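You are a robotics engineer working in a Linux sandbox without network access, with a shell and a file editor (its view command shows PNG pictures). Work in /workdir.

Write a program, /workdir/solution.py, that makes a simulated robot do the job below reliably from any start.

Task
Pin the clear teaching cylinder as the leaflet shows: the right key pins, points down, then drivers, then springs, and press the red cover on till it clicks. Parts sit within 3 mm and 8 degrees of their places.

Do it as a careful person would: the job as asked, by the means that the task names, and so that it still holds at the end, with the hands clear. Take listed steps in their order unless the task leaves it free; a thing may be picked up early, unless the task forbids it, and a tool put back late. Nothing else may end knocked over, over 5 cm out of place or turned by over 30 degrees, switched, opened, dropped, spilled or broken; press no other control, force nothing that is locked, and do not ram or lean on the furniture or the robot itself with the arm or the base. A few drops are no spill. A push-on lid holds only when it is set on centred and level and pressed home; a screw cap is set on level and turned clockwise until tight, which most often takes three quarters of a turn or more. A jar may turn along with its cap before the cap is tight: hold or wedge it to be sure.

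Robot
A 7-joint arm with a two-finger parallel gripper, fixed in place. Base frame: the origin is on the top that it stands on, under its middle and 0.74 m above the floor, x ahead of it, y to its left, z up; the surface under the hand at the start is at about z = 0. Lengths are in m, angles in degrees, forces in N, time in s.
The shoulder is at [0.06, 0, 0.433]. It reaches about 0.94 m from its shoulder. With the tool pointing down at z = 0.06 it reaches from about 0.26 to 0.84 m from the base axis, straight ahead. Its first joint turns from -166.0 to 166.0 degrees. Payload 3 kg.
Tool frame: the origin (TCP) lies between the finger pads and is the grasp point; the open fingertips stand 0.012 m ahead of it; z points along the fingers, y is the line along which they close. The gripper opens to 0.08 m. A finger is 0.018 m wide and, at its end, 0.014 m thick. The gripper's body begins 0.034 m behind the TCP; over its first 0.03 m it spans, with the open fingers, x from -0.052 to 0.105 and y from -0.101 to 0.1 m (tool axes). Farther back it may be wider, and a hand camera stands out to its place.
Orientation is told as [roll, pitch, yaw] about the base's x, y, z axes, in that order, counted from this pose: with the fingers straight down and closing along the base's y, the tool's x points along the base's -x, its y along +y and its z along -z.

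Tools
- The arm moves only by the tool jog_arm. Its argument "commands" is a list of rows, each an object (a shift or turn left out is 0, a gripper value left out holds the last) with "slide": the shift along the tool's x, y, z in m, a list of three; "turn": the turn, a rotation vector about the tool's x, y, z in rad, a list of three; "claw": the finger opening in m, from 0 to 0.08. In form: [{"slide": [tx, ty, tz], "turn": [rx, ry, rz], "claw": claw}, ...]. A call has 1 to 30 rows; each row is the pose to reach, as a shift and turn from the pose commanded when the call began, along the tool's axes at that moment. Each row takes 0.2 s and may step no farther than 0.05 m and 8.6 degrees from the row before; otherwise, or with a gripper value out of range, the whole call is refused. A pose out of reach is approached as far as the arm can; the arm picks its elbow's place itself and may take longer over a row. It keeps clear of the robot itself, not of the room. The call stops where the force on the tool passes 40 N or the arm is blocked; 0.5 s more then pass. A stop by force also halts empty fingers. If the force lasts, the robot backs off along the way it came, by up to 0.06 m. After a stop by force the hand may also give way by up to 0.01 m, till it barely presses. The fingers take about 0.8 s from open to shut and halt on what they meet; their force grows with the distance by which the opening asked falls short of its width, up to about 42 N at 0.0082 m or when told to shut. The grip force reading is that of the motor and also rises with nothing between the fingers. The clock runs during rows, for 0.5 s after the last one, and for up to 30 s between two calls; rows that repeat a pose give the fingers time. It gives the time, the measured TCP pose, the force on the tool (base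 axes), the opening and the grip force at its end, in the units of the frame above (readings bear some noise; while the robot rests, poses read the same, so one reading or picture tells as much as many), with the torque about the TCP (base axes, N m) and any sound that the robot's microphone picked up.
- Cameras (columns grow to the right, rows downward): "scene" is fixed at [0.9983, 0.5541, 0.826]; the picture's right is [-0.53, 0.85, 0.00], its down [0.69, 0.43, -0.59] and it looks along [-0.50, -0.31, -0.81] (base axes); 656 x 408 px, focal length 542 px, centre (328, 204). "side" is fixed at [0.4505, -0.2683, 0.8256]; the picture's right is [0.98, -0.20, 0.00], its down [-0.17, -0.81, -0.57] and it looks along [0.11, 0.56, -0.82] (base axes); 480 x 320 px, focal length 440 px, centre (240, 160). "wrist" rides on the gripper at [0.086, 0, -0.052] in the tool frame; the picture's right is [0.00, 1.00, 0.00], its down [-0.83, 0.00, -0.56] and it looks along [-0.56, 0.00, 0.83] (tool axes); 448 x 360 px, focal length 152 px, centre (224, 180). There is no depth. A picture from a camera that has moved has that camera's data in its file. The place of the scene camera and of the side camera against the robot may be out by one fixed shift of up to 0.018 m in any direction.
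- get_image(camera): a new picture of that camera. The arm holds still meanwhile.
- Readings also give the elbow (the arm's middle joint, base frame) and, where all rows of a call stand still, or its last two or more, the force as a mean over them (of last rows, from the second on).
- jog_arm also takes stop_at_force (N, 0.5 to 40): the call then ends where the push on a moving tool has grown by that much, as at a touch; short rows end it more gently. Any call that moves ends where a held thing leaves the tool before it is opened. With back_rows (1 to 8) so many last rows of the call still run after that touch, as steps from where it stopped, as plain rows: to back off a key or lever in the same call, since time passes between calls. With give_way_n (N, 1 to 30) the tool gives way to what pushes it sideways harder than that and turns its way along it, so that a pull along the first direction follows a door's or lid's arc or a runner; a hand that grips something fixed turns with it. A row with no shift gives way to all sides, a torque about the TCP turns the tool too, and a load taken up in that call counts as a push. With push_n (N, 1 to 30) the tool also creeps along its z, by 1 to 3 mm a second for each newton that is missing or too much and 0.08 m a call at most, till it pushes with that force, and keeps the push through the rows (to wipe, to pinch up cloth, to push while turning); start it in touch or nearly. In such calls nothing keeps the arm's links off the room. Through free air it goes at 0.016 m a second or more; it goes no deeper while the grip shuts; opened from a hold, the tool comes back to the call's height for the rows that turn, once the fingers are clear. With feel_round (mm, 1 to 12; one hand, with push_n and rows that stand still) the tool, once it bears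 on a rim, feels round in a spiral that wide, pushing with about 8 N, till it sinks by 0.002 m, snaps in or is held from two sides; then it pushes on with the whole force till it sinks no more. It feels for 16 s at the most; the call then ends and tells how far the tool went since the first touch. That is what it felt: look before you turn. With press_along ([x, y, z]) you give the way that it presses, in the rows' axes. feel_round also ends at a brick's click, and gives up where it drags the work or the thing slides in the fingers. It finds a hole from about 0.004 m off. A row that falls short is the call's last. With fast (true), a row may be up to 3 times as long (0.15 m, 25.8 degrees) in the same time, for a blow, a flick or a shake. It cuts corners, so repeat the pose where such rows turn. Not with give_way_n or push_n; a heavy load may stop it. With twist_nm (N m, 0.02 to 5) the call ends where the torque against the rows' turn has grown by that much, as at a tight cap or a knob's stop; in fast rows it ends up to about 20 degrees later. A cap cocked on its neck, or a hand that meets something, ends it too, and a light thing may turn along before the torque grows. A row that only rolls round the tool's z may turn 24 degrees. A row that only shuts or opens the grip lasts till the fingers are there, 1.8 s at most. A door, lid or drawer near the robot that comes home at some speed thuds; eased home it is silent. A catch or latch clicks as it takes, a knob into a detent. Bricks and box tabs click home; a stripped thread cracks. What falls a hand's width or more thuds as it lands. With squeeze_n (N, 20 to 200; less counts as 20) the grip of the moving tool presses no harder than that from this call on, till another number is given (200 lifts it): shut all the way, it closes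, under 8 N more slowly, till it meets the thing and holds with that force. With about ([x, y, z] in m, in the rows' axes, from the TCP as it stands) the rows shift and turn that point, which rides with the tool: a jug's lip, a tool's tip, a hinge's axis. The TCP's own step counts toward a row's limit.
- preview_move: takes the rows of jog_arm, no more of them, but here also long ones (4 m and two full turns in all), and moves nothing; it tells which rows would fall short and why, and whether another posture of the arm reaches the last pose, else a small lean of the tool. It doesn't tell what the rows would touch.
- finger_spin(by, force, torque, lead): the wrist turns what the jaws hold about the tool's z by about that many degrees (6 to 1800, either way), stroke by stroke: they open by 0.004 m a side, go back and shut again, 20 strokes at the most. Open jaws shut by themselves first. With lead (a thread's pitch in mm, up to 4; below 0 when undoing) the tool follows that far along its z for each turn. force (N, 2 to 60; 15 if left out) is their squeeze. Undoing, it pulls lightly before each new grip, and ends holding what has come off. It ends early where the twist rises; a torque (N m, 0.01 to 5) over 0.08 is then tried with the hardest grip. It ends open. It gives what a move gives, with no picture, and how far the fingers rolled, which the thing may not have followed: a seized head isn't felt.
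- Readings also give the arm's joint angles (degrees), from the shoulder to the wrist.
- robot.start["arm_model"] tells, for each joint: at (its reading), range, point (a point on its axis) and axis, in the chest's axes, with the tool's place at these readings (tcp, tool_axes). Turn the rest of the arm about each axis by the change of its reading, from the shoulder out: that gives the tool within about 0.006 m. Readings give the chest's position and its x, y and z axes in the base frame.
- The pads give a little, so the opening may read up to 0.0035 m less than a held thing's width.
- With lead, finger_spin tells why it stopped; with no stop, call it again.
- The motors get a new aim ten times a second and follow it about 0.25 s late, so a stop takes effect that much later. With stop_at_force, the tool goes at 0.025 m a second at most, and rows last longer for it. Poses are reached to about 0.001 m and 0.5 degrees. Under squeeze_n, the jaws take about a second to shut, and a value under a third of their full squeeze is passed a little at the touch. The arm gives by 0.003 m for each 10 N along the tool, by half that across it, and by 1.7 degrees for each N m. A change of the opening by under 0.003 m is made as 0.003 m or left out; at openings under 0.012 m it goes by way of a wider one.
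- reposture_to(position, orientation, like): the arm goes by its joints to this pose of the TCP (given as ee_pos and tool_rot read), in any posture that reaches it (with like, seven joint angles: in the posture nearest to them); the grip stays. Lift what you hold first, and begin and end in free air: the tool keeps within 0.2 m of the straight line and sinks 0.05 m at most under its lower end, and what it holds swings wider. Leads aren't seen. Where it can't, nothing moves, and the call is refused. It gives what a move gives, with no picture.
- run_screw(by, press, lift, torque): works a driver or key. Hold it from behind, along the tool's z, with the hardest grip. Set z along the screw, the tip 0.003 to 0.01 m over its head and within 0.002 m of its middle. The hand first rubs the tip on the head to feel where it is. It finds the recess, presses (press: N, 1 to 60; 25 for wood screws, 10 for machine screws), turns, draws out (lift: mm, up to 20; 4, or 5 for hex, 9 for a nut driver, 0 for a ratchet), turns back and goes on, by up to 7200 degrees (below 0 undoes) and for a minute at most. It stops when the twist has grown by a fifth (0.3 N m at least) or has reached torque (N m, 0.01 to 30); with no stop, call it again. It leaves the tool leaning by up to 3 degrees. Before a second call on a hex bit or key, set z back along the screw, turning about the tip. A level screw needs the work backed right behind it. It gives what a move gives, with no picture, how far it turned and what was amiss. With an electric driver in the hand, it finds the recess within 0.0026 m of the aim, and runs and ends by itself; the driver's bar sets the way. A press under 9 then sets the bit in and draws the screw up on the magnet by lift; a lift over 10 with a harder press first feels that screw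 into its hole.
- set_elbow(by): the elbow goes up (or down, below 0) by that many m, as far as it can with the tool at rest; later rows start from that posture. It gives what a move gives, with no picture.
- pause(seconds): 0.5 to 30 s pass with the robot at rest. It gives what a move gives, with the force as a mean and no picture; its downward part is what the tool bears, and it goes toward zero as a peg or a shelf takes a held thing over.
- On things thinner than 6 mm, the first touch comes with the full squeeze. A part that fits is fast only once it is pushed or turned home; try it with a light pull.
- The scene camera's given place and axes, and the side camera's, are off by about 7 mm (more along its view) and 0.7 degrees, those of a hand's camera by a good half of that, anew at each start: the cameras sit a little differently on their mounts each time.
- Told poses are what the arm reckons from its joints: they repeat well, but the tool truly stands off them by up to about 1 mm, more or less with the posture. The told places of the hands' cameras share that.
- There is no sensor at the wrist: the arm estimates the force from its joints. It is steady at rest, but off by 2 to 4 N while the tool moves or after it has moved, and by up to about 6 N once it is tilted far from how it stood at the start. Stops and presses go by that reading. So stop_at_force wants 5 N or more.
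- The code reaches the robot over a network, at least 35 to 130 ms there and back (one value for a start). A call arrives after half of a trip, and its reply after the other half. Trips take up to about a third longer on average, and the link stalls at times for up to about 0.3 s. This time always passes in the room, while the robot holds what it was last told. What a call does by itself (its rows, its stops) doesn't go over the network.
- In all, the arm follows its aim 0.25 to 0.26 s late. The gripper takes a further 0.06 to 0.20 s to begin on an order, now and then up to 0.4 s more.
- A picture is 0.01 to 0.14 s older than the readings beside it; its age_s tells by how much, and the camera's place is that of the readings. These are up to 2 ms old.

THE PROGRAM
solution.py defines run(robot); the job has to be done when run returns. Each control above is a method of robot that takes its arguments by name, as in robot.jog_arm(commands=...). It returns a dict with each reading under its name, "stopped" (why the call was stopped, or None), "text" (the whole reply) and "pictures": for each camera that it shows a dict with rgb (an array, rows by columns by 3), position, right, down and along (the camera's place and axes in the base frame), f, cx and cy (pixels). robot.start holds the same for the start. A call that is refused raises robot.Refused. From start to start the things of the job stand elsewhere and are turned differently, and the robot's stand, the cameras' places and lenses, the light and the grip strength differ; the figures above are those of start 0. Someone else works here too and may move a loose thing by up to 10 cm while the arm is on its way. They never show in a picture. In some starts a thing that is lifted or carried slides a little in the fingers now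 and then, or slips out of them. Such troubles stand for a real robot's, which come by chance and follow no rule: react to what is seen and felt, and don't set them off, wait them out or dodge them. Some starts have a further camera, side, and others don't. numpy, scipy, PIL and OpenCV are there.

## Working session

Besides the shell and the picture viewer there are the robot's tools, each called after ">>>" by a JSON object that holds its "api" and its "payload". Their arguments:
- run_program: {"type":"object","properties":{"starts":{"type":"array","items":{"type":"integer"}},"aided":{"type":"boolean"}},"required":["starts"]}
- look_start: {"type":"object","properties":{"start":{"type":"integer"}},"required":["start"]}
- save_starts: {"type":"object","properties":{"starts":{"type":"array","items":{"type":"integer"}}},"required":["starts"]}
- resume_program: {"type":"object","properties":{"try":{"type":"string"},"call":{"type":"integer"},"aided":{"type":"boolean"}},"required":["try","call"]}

Start 0 reads:
time: 0.0
ee_pos: [0.5069, 0.2375, 0.3048]
tool_rot: [0.0, 0.0, 0.0]
force: [0.0, 0.0, 0.0]
ft_torque: [0.0, 0.0, 0.0]
finger_gap: 0.08
gripper_force: 0.1
joint angles: [26.9, 3.4, 1.0, 134.9, -0.2, 41.7, 28.1]
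elbow: [0.149, 0.0469, 0.744]
chest position: [-0.0001, -0.0002, 0.4331]
chest axes: [[1.0, 0.0, 0.0], [0.0, 1.0, 0.0], [0.0, 0.0, 1.0]]
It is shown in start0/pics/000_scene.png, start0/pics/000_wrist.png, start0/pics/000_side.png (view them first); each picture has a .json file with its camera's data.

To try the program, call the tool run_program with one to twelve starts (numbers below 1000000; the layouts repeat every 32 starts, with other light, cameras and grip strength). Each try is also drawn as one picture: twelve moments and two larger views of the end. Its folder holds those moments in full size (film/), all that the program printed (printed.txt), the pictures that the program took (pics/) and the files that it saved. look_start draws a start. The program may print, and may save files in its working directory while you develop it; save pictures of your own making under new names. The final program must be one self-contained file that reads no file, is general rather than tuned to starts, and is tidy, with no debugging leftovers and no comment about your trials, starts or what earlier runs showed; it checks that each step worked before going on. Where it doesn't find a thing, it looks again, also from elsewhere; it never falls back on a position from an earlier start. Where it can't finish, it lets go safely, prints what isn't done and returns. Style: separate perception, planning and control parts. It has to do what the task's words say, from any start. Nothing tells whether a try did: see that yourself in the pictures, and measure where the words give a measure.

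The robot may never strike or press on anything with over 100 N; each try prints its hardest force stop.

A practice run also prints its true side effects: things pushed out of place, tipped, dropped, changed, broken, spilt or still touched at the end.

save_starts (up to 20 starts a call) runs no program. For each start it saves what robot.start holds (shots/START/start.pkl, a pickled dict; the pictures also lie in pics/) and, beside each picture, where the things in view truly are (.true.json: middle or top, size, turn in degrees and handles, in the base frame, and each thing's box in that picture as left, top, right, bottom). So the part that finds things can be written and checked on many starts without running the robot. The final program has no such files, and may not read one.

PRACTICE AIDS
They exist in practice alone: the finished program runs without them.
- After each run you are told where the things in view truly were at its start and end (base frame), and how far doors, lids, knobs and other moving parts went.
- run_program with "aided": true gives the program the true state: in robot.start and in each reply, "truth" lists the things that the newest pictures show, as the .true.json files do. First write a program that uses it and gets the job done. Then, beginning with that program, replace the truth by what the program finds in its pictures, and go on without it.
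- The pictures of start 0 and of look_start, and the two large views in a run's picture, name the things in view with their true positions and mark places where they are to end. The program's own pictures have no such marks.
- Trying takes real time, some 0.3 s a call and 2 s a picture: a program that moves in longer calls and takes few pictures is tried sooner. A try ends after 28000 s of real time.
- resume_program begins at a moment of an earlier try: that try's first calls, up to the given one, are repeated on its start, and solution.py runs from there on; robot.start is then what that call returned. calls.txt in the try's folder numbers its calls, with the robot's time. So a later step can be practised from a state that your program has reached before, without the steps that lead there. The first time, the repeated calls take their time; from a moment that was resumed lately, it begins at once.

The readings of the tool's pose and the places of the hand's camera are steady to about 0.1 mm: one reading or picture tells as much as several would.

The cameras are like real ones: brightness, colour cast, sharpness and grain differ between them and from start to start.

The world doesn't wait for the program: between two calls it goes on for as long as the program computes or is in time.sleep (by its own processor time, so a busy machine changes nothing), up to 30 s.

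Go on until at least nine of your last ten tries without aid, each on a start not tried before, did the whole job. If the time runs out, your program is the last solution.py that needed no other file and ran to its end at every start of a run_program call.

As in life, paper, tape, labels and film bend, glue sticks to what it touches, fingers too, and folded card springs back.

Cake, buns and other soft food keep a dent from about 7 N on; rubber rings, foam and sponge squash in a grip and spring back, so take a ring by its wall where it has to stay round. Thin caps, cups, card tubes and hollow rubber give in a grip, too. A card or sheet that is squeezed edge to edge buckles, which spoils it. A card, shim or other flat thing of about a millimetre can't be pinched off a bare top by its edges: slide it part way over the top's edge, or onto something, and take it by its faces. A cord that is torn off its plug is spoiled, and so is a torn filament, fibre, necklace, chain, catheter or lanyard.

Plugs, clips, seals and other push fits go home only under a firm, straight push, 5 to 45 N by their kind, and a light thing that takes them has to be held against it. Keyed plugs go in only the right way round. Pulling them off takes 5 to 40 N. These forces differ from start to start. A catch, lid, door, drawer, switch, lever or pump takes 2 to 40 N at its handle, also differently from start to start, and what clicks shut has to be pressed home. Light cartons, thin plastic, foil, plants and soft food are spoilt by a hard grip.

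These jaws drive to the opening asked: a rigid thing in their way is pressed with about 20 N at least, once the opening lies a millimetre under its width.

```bash
cd /workdir; ls -laR . | head -50; nproc; free -g; python3 -V; cat start0/pics/*.json
```

```text
.:
total 16
drwxr-xr-x  4 agent agent 4096 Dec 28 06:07 .
drwxr-xr-x 22 root  root  4096 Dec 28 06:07 ..
drwxr-xr-x  2 agent agent 4096 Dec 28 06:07 pics
drwxr-xr-x  3 agent agent 4096 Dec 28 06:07 start0

./pics:
total 8
drwxr-xr-x 2 agent agent 4096 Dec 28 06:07 .
drwxr-xr-x 4 agent agent 4096 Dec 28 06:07 ..

./start0:
total 12
drwxr-xr-x 3 agent agent 4096 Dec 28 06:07 .
drwxr-xr-x 4 agent agent 4096 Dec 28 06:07 ..
drwxr-xr-x 2 agent agent 4096 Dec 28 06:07 pics

./start0/pics:
total 996
drwxr-xr-x 2 agent agent   4096 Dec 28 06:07 .
drwxr-xr-x 3 agent agent   4096 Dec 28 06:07 ..
-rw-r--r-- 1 agent agent    195 Jan  1  1970 000_scene.json
-rw-r--r-- 1 agent agent 447827 Jan  1  1970 000_scene.png
-rw-r--r-- 1 agent agent    199 Jan  1  1970 000_side.json
-rw-r--r-- 1 agent agent 271308 Jan  1  1970 000_side.png
-rw-r--r-- 1 agent agent    195 Jan  1  1970 000_wrist.json
-rw-r--r-- 1 agent agent 274240 Jan  1  1970 000_wrist.png
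2
               total        used        free      shared  buff/cache   available
Mem:               3           0           3           0           0           3
Swap:              0           0           0
Python 3.13.15
{"position": [0.9983, 0.5541, 0.826], "right": [-0.531, 0.8474, 0.0], "down": [0.6863, 0.4301, -0.5865], "along": [-0.497, -0.3115, -0.8099], "f": 542.4, "cx": 328.0, "cy": 204.0, "age_s": 0.047}{"position": [0.4505, -0.2683, 0.8256], "right": [0.9794, -0.2019, 0.0], "down": [-0.1662, -0.8062, -0.5678], "along": [0.1146, 0.5561, -0.8232], "f": 439.6, "cx": 240.0, "cy": 160.0, "age_s": 0.019}{"position": [0.4211, 0.2381, 0.3572], "right": [0.0004, 1.0, -0.003], "down": [0.8272, 0.0013, 0.5619], "along": [0.5619, -0.0027, -0.8272], "f": 152.4, "cx": 224.0, "cy": 180.0, "age_s": 0.037}
```

View /workdir/start0/pics/000_scene.png

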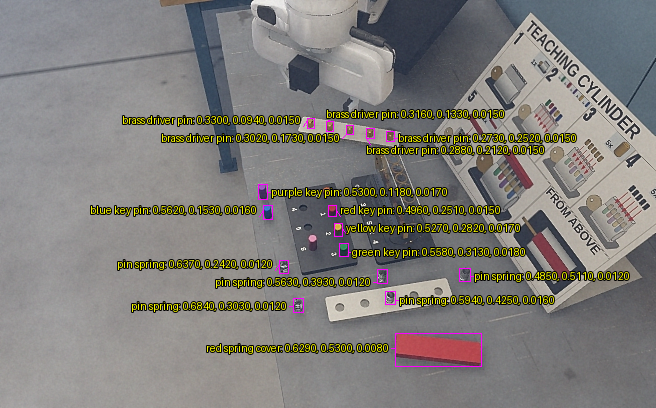

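View /workdir/start0/pics/000_wrist.png

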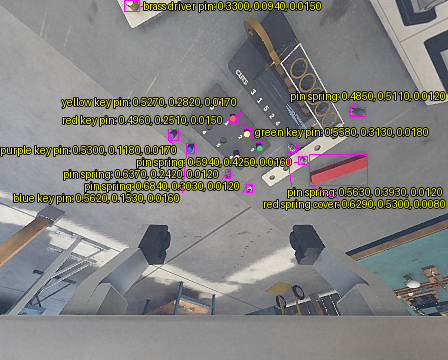

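View /workdir/start0/pics/000_side.png

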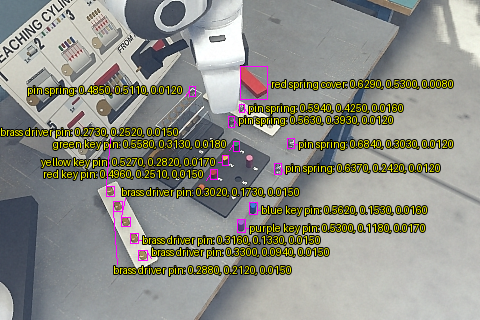

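>>> {"api": "save_starts", "payload": {"starts": [0,1,2,3,4,5,6,7,8,9,10,11,12,13,14,15]}}

```text
shots/0: start.pkl, pics/000_scene.true.json, pics/000_wrist.true.json, pics/000_side.true.json
shots/1: start.pkl, pics/000_scene.true.json, pics/000_wrist.true.json, pics/000_side.true.json
shots/2: start.pkl, pics/000_scene.true.json, pics/000_wrist.true.json, pics/000_side.true.json
shots/3: start.pkl, pics/000_scene.true.json, pics/000_wrist.true.json, pics/000_side.true.json
shots/4: start.pkl, pics/000_scene.true.json, pics/000_wrist.true.json, pics/000_side.true.json
shots/5: start.pkl, pics/000_scene.true.json, pics/000_wrist.true.json, pics/000_side.true.json
start 6: the simulator could not run this start; take another
shots/7: start.pkl, pics/000_scene.true.json, pics/000_wrist.true.json, pics/000_side.true.json
shots/8: start.pkl, pics/000_scene.true.json, pics/000_wrist.true.json, pics/000_side.true.json
shots/9: start.pkl, pics/000_scene.true.json, pics/000_wrist.true.json, pics/000_side.true.json
shots/10: start.pkl, pics/000_scene.true.json, pics/000_wrist.true.json, pics/000_side.true.json
shots/11: start.pkl, pics/000_scene.true.json, pics/000_wrist.true.json, pics/000_side.true.json
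shots/12: start.pkl, pics/000_scene.true.json, pics/000_wrist.true.json, pics/000_side.true.json
shots/13: start.pkl, pics/000_scene.true.json, pics/000_wrist.true.json, pics/000_side.true.json
shots/14: start.pkl, pics/000_scene.true.json, pics/000_wrist.true.json, pics/000_side.true.json
shots/15: start.pkl, pics/000_scene.true.json, pics/000_wrist.true.json, pics/000_side.true.json
```

```bash
cd /workdir; ls -R shots | head -40; ls pics | head; cat shots/0/*.true.json shots/0/pics/*.true.json 2>/dev/null | head -200
```

```text
shots:
0
1
10
11
12
13
14
15
2
3
4
5
7
8
9

shots/0:
pics
start.pkl

shots/0/pics:
000_scene.json
000_scene.png
000_scene.true.json
000_side.json
000_side.png
000_side.true.json
000_wrist.json
000_wrist.png
000_wrist.true.json

shots/1:
pics
start.pkl

shots/1/pics:
000_scene.json
000_scene.png
000_scene.true.json
{"time_s": 0.0, "things": [{"name": "green key pin", "centre": [0.558, 0.313, 0.018], "size": [0.014, 0.014, 0.028], "yaw": 45.0, "tilt": 0, "foot_top_z": [0.004, 0.032], "box": [339, 243, 348, 256]}, {"name": "brass driver pin", "centre": [0.33, 0.094, 0.015], "size": [0.014, 0.014, 0.022], "yaw": 20.0, "tilt": 0, "foot_top_z": [0.004, 0.026], "box": [307, 118, 314, 128]}, {"name": "pin spring", "centre": [0.684, 0.303, 0.012], "size": [0.014, 0.014, 0.024], "yaw": 45.0, "tilt": 0, "foot_top_z": [0.0, 0.024], "box": [293, 298, 303, 312]}, {"name": "red key pin", "centre": [0.496, 0.251, 0.015], "size": [0.014, 0.014, 0.022], "yaw": 45.0, "tilt": 0, "foot_top_z": [0.004, 0.026], "box": [328, 205, 336, 216]}, {"name": "brass driver pin", "centre": [0.316, 0.133, 0.015], "size": [0.014, 0.014, 0.022], "yaw": 20.0, "tilt": 0, "foot_top_z": [0.004, 0.026], "box": [326, 121, 333, 131]}, {"name": "pin spring", "centre": [0.637, 0.242, 0.012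], "size": [0.014, 0.014, 0.024], "yaw": 179.0, "tilt": 0, "foot_top_z": [0.0, 0.024], "box": [279, 260, 288, 273]}, {"name": "purple key pin", "centre": [0.53, 0.118, 0.017], "size": [0.014, 0.014, 0.034], "yaw": 90.0, "tilt": 0, "foot_top_z": [0.0, 0.034], "box": [258, 184, 267, 199]}, {"name": "brass driver pin", "centre": [0.302, 0.173, 0.015], "size": [0.014, 0.014, 0.022], "yaw": 20.0, "tilt": 0, "foot_top_z": [0.004, 0.026], "box": [346, 125, 353, 134]}, {"name": "pin spring", "centre": [0.594, 0.425, 0.016], "size": [0.014, 0.014, 0.024], "yaw": 42.0, "tilt": 0, "foot_top_z": [0.004, 0.028], "box": [385, 291, 395, 304]}, {"name": "yellow key pin", "centre": [0.527, 0.282, 0.017], "size": [0.014, 0.014, 0.025], "yaw": 45.0, "tilt": 0, "foot_top_z": [0.004, 0.029], "box": [334, 223, 342, 236]}, {"name": "brass driver pin", "centre": [0.288, 0.212, 0.015], "size": [0.014, 0.014, 0.022], "yaw": 20.0, "tilt": 0, "foot_top_z": [0.004, 0.026], "box": [366, 128, 374, 138]}, {"name": "pin spring", "centre": [0.563, 0.393, 0.012], "size": [0.014, 0.014, 0.024], "yaw": -92.0, "tilt": 0, "foot_top_z": [0.0, 0.024], "box": [377, 269, 387, 283]}, {"name": "blue key pin", "centre": [0.562, 0.153, 0.016], "size": [0.014, 0.014, 0.031], "yaw": -22.0, "tilt": 0, "foot_top_z": [0.0, 0.031], "box": [263, 205, 272, 219]}, {"name": "brass driver pin", "centre": [0.273, 0.252, 0.015], "size": [0.014, 0.014, 0.022], "yaw": 20.0, "tilt": 0, "foot_top_z": [0.004, 0.026], "box": [386, 131, 394, 141]}, {"name": "pin spring", "centre": [0.485, 0.511, 0.012], "size": [0.014, 0.014, 0.024], "yaw": -103.0, "tilt": 0, "foot_top_z": [0.0, 0.024], "box": [459, 268, 470, 281]}, {"name": "red spring cover", "centre": [0.629, 0.53, 0.008], "size": [0.131, 0.033, 0.016], "yaw": 116.0, "tilt": 0, "foot_top_z":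 [0.0, 0.016], "box": [395, 333, 481, 366]}]}{"time_s": 0.0, "things": [{"name": "green key pin", "centre": [0.558, 0.313, 0.018], "size": [0.014, 0.014, 0.028], "yaw": 45.0, "tilt": 0, "foot_top_z": [0.004, 0.032], "box": [233, 141, 239, 151]}, {"name": "brass driver pin", "centre": [0.33, 0.094, 0.015], "size": [0.014, 0.014, 0.022], "yaw": 20.0, "tilt": 0, "foot_top_z": [0.004, 0.026], "box": [138, 250, 147, 260]}, {"name": "pin spring", "centre": [0.684, 0.303, 0.012], "size": [0.014, 0.014, 0.024], "yaw": 45.0, "tilt": 0, "foot_top_z": [0.0, 0.024], "box": [287, 138, 294, 148]}, {"name": "red key pin", "centre": [0.496, 0.251, 0.015], "size": [0.014, 0.014, 0.022], "yaw": 45.0, "tilt": 0, "foot_top_z": [0.004, 0.026], "box": [210, 169, 217, 179]}, {"name": "brass driver pin", "centre": [0.316, 0.133, 0.015], "size": [0.014, 0.014, 0.022], "yaw": 20.0, "tilt": 0, "foot_top_z": [0.004, 0.026], "box": [130, 233, 138, 243]}, {"name": "pin spring", "centre": [0.637, 0.242, 0.012], "size": [0.014, 0.014, 0.024], "yaw": 179.0, "tilt": 0, "foot_top_z": [0.0, 0.024], "box": [274, 163, 281, 174]}, {"name": "purple key pin", "centre": [0.53, 0.118, 0.017], "size": [0.014, 0.014, 0.034], "yaw": 90.0, "tilt": 0, "foot_top_z": [0.0, 0.034], "box": [237, 219, 245, 232]}, {"name": "brass driver pin", "centre": [0.302, 0.173, 0.015], "size": [0.014, 0.014, 0.022], "yaw": 20.0, "tilt": 0, "foot_top_z": [0.004, 0.026], "box": [121, 217, 130, 226]}, {"name": "pin spring", "centre": [0.594, 0.425, 0.016], "size": [0.014, 0.014, 0.024], "yaw": 42.0, "tilt": 0, "foot_top_z": [0.004, 0.028], "box": [239, 104, 244, 112]}, {"name": "yellow key pin", "centre": [0.527, 0.282, 0.017], "size": [0.014, 0.014, 0.025], "yaw": 45.0, "tilt": 0, "foot_top_z": [0.004, 0.029], "box": [222, 155, 228, 165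]}, {"name": "brass driver pin", "centre": [0.288, 0.212, 0.015], "size": [0.014, 0.014, 0.022], "yaw": 20.0, "tilt": 0, "foot_top_z": [0.004, 0.026], "box": [113, 201, 122, 211]}, {"name": "pin spring", "centre": [0.563, 0.393, 0.012], "size": [0.014, 0.014, 0.024], "yaw": -92.0, "tilt": 0, "foot_top_z": [0.0, 0.024], "box": [228, 116, 234, 127]}, {"name": "blue key pin", "centre": [0.562, 0.153, 0.016], "size": [0.014, 0.014, 0.031], "yaw": -22.0, "tilt": 0, "foot_top_z": [0.0, 0.031], "box": [249, 202, 257, 214]}, {"name": "brass driver pin", "centre": [0.273, 0.252, 0.015], "size": [0.014, 0.014, 0.022], "yaw": 20.0, "tilt": 0, "foot_top_z": [0.004, 0.026], "box": [106, 186, 114, 196]}, {"name": "pin spring", "centre": [0.485, 0.511, 0.012], "size": [0.014, 0.014, 0.024], "yaw": -103.0, "tilt": 0, "foot_top_z": [0.0, 0.024], "box": [189, 86, 195, 96]}, {"name": "red spring cover", "centre": [0.629, 0.53, 0.008], "size": [0.131, 0.033, 0.016], "yaw": 116.0, "tilt": 0, "foot_top_z": [0.0, 0.016], "box": [240, 66, 267, 99]}]}{"time_s": 0.0, "things": [{"name": "green key pin", "centre": [0.558, 0.313, 0.018], "size": [0.014, 0.014, 0.028], "yaw": 45.0, "tilt": 0, "foot_top_z": [0.004, 0.032], "box": [255, 142, 263, 151]}, {"name": "brass driver pin", "centre": [0.33, 0.094, 0.015], "size": [0.014, 0.014, 0.022], "yaw": 20.0, "tilt": 0, "foot_top_z": [0.004, 0.026], "box": [124, 0, 139, 11]}, {"name": "pin spring", "centre": [0.684, 0.303, 0.012], "size": [0.014, 0.014, 0.024], "yaw": 45.0, "tilt": 0, "foot_top_z": [0.0, 0.024], "box": [246, 184, 252, 192]}, {"name": "red key pin", "centre": [0.496, 0.251, 0.015], "size": [0.014, 0.014, 0.022], "yaw": 45.0, "tilt": 0, "foot_top_z": [0.004, 0.026], "box": [229, 113, 236, 122]}, {"name": "brass driver pin", "centre": [0.316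, 0.133, 0.015], "size": [0.014, 0.014, 0.022], "yaw": 20.0, "tilt": 0, "foot_top_z": [0.004, 0.026]}, {"name": "pin spring", "centre": [0.637, 0.242, 0.012], "size": [0.014, 0.014, 0.024], "yaw": 179.0, "tilt": 0, "foot_top_z": [0.0, 0.024], "box": [225, 169, 230, 178]}, {"name": "purple key pin", "centre": [0.53, 0.118, 0.017], "size": [0.014, 0.014, 0.034], "yaw": 90.0, "tilt": 0, "foot_top_z": [0.0, 0.034], "box": [168, 129, 178, 140]}, {"name": "brass driver pin", "centre": [0.302, 0.173, 0.015], "size": [0.014, 0.014, 0.022], "yaw": 20.0, "tilt": 0, "foot_top_z": [0.004, 0.026]}, {"name": "pin spring", "centre": [0.594, 0.425, 0.016], "size": [0.014, 0.014, 0.024], "yaw": 42.0, "tilt": 0, "foot_top_z": [0.004, 0.028], "box": [298, 156, 307, 164]}, {"name": "yellow key pin", "centre": [0.527, 0.282, 0.017], "size": [0.014, 0.014, 0.025], "yaw": 45.0, "tilt": 0, "foot_top_z": [0.004, 0.029], "box": [243, 128, 250, 137]}, {"name": "brass driver pin", "centre": [0.288, 0.212, 0.015], "size": [0.014, 0.014, 0.022], "yaw": 20.0, "tilt": 0, "foot_top_z": [0.004, 0.026]}, {"name": "pin spring", "centre": [0.563, 0.393, 0.012], "size": [0.014, 0.014, 0.024], "yaw": -92.0, "tilt": 0, "foot_top_z": [0.0, 0.024], "box": [287, 143, 296, 152]}, {"name": "blue key pin", "centre": [0.562, 0.153, 0.016], "size": [0.014, 0.014, 0.031], "yaw": -22.0, "tilt": 0, "foot_top_z": [0.0, 0.031], "box": [186, 143, 194, 153]}, {"name": "brass driver pin", "centre": [0.273, 0.252, 0.015], "size": [0.014, 0.014, 0.022], "yaw": 20.0, "tilt": 0, "foot_top_z": [0.004, 0.026]}, {"name": "pin spring", "centre": [0.485, 0.511, 0.012], "size": [0.014, 0.014, 0.024], "yaw": -103.0, "tilt": 0, "foot_top_z": [0.0, 0.024], "box": [350, 107, 365, 116]}, {"name": "red spring cover", "centre": [0.629, 0.53,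 0.008], "size": [0.131, 0.033, 0.016], "yaw": 116.0, "tilt": 0, "foot_top_z": [0.0, 0.016], "box": [309, 154, 367, 185]}]}
```

```bash
cd /workdir; mkdir -p v; cat > up.py <<'E'
import sys
from PIL import Image
def up(src,dst,s=2,box=None):
    im=Image.open(src).convert('RGB')
    if box: im=im.crop(box)
    im.resize((int(im.width*s),int(im.height*s)),Image.LANCZOS).save(dst)
if __name__=='__main__':
    a=sys.argv
    up(a[1],a[2],float(a[3]) if len(a)>3 else 2, tuple(map(int,a[4:8])) if len(a)>4 else None)
E
python3 up.py shots/0/pics/000_scene.png v/a.png 2.5; python3 up.py shots/0/pics/000_wrist.png v/b.png 3;python3 up.py shots/0/pics/000_side.png v/c.png 3
python3 -c "
import pickle
d=pickle.load(open('shots/0/start.pkl','rb'))
for k,v in d.items():
    if k!='pictures': print(k,v)
print({k:list(v.keys()) for k,v in d['pictures'].items()})
"; pip list 2>/dev/null
```

```text
stopped None
text time: 0.0
ee_pos: [0.5069, 0.2375, 0.3048]
tool_rot: [0.0, 0.0, 0.0]
force: [0.0, 0.0, 0.0]
ft_torque: [0.0, 0.0, 0.0]
finger_gap: 0.08
gripper_force: 0.1
joint angles: [26.9, 3.4, 1.0, 134.9, -0.2, 41.7, 28.1]
elbow: [0.149, 0.0469, 0.744]
chest position: [-0.0001, -0.0002, 0.4331]
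chest axes: [[1.0, 0.0, 0.0], [0.0, 1.0, 0.0], [0.0, 0.0, 1.0]]
time 0.0
ee_pos [0.5069, 0.2375, 0.3048]
tool_rot [0.0, 0.0, 0.0]
force [0.0, 0.0, 0.0]
ft_torque [0.0, 0.0, 0.0]
finger_gap 0.08
gripper_force 0.1
joint angles [26.9, 3.4, 1.0, 134.9, -0.2, 41.7, 28.1]
elbow [0.149, 0.0469, 0.744]
chest position [-0.0001, -0.0002, 0.4331]
chest axes [[1.0, 0.0, 0.0], [0.0, 1.0, 0.0], [0.0, 0.0, 1.0]]
arm_model {'at': [26.95, 3.37, 1.02, 134.91, -0.16, 41.72, 28.13], 'range': [[-164.0, 164.0], [-99.0, 99.0], [-164.0, 164.0], [6.0, 174.0], [-164.0, 164.0], [-33.0, 179.0], [-209.0, 119.0]], 'point': [[0.06, 0.0, 0.0], [0.06, 0.0, 0.0], [0.0766, 0.0084, 0.3155], [0.1493, 0.047, 0.3106], [0.4293, 0.196, 0.0789], [0.4293, 0.196, 0.0789], [0.5069, 0.2373, -0.0281]], 'axis': [[0.0, 0.0, 1.0], [-0.4532, 0.8914, 0.0], [0.0524, 0.0266, 0.9983], [-0.469, 0.8832, 0.001], [0.5874, 0.3128, -0.7464], [-0.4708, 0.8822, -0.0008], [0.0003, -0.0007, -1.0]], 'slides': [False, False, False, False, False, False, False], 'tcp': [0.507, 0.2373, -0.1281], 'tool_axes': [[-1.0, 0.0007, -0.0003], [0.0007, 1.0, -0.0007], [0.0003, -0.0007, -1.0]]}
{'scene': ['position', 'right', 'down', 'along', 'f', 'cx', 'cy', 'age_s', 'rgb'], 'wrist': ['position', 'right', 'down', 'along', 'f', 'cx', 'cy', 'age_s', 'rgb'], 'side': ['position', 'right', 'down', 'along', 'f', 'cx', 'cy', 'age_s', 'rgb']}
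```

View /workdir/v/a.png

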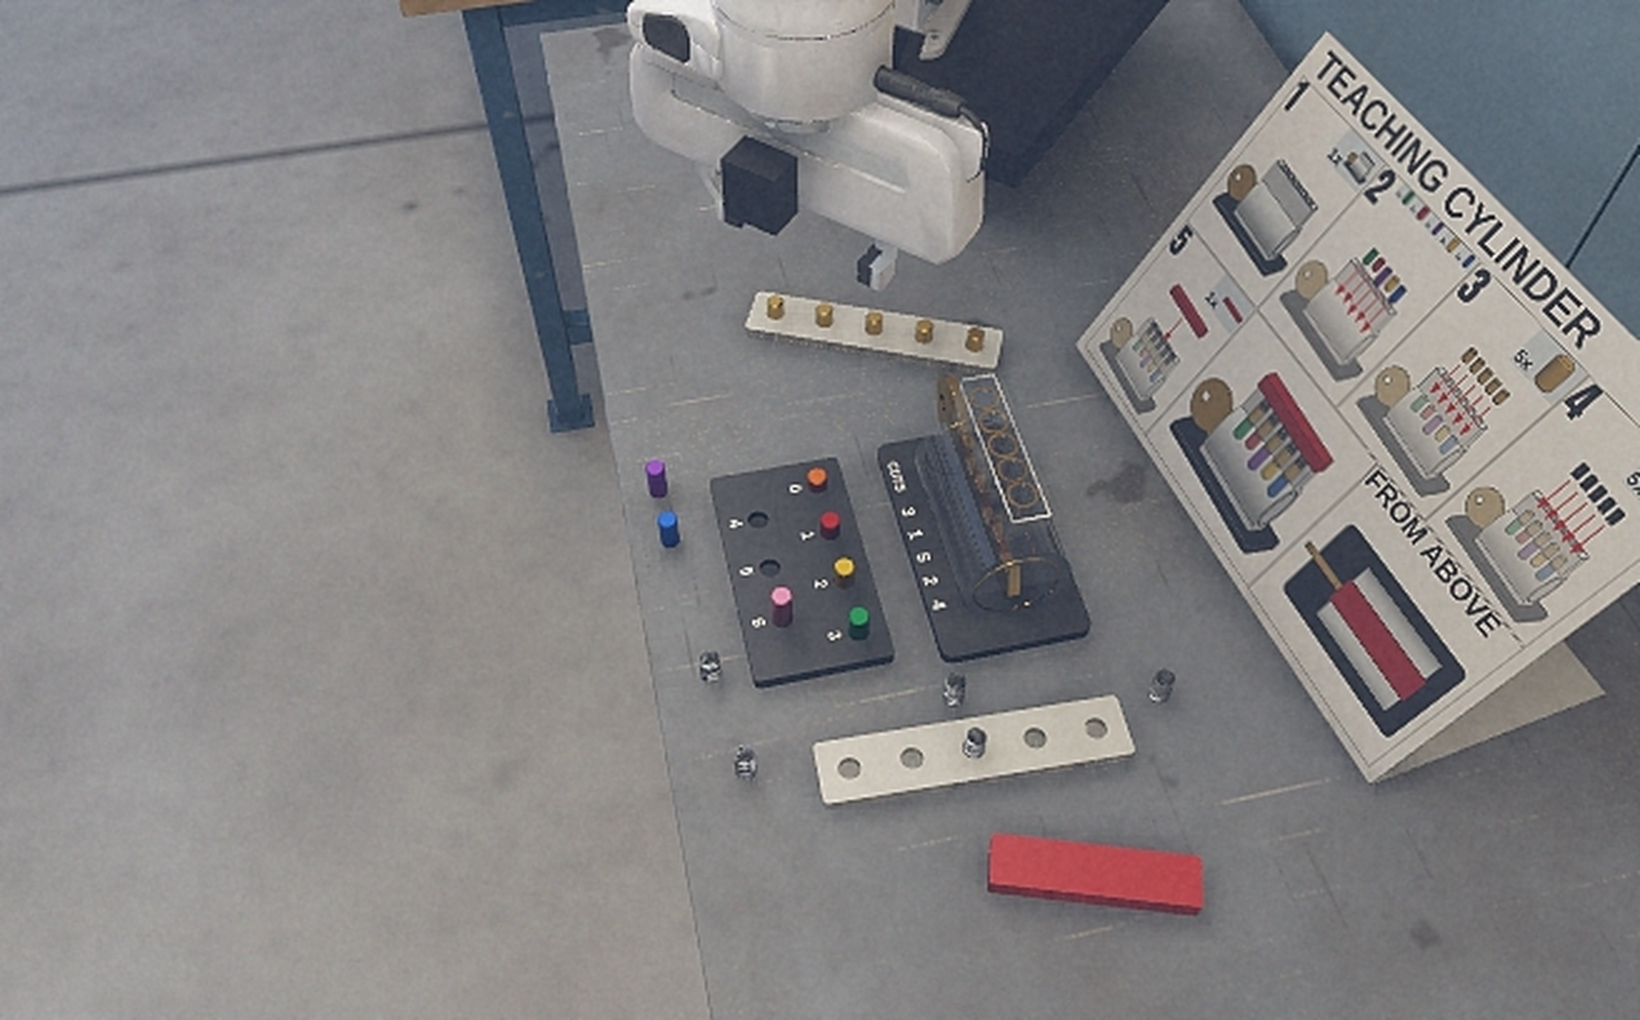

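View /workdir/v/b.png

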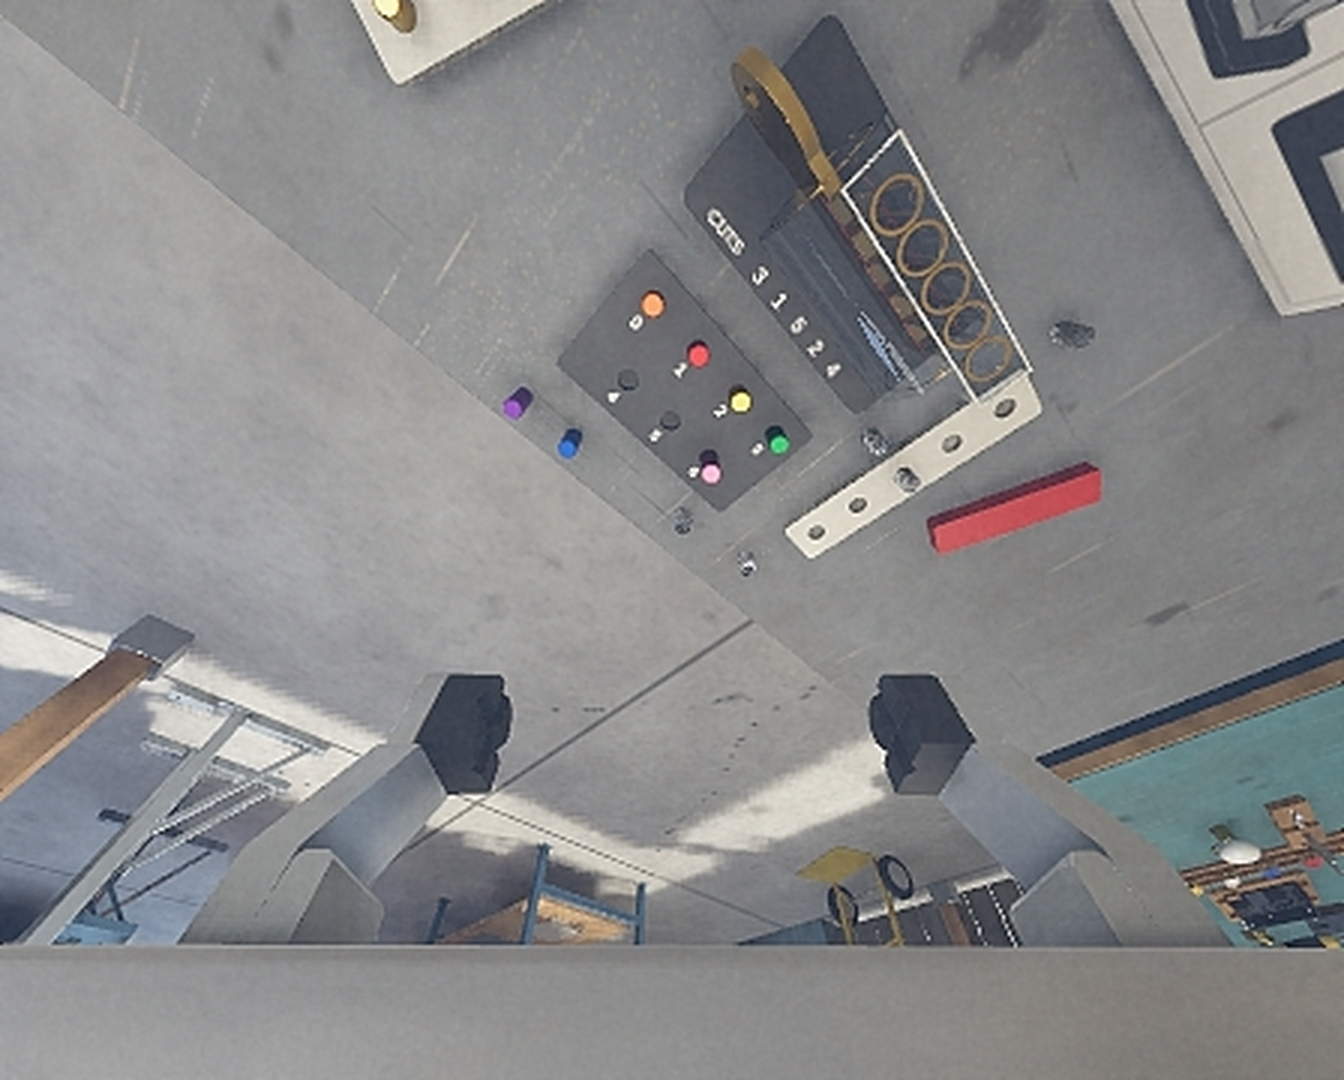

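View /workdir/v/c.png

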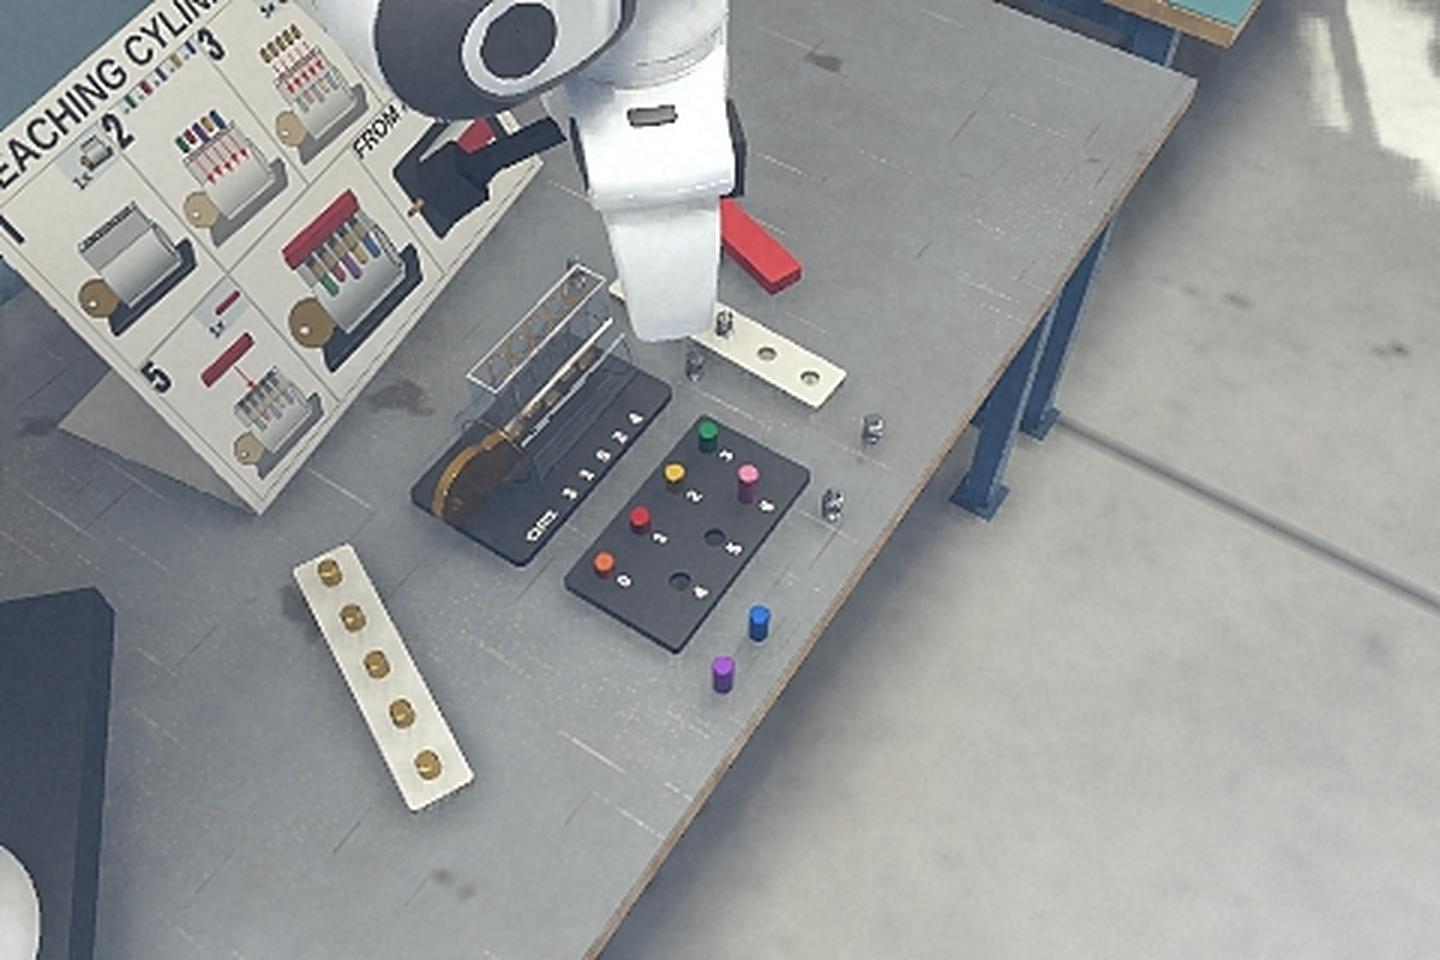

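>>> {"api": "save_starts", "payload": {"starts": [16,17,18,19,20,21,38]}}

```text
shots/16: start.pkl, pics/000_scene.true.json, pics/000_wrist.true.json, pics/000_side.true.json
shots/17: start.pkl, pics/000_scene.true.json, pics/000_wrist.true.json, pics/000_side.true.json
shots/18: start.pkl, pics/000_scene.true.json, pics/000_wrist.true.json, pics/000_side.true.json
shots/19: start.pkl, pics/000_scene.true.json, pics/000_wrist.true.json, pics/000_side.true.json
shots/20: start.pkl, pics/000_scene.true.json, pics/000_wrist.true.json, pics/000_side.true.json
shots/21: start.pkl, pics/000_scene.true.json, pics/000_wrist.true.json, pics/000_side.true.json
shots/38: start.pkl, pics/000_scene.true.json, pics/000_wrist.true.json, pics/000_side.true.json
```

```bash
cd /workdir; cat > mont.py <<'E'
import sys
from PIL import Image, ImageDraw
def mont(files,dst,cols,s=1.0,labels=None):
    ims=[Image.open(f).convert('RGB') if isinstance(f,str) else Image.fromarray(f) for f in files]
    ims=[i.resize((int(i.width*s),int(i.height*s)),Image.LANCZOS) for i in ims]
    w=max(i.width for i in ims);h=max(i.height for i in ims)
    rows=(len(ims)+cols-1)//cols
    M=Image.new('RGB',(w*cols,h*rows))
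    for k,i in enumerate(ims):
        M.paste(i,((k%cols)*w,(k//cols)*h))
        l=labels[k] if labels else (files[k] if isinstance(files[k],str) else str(k))
        ImageDraw.Draw(M).text(((k%cols)*w+3,(k//cols)*h+3),str(l)[-44:],fill=(255,255,0))
    M.save(dst)
if __name__=='__main__':
    mont(sys.argv[4:],sys.argv[1],int(sys.argv[2]),float(sys.argv[3]))
E
python3 mont.py v/a.png 2 1.4 shots/{1,2,3,4,5,7}/pics/000_scene.png; python3 mont.py v/b.png 2 1.4 shots/{8,9,10,11,12,13}/pics/000_scene.png
```

```text
(no output)
```

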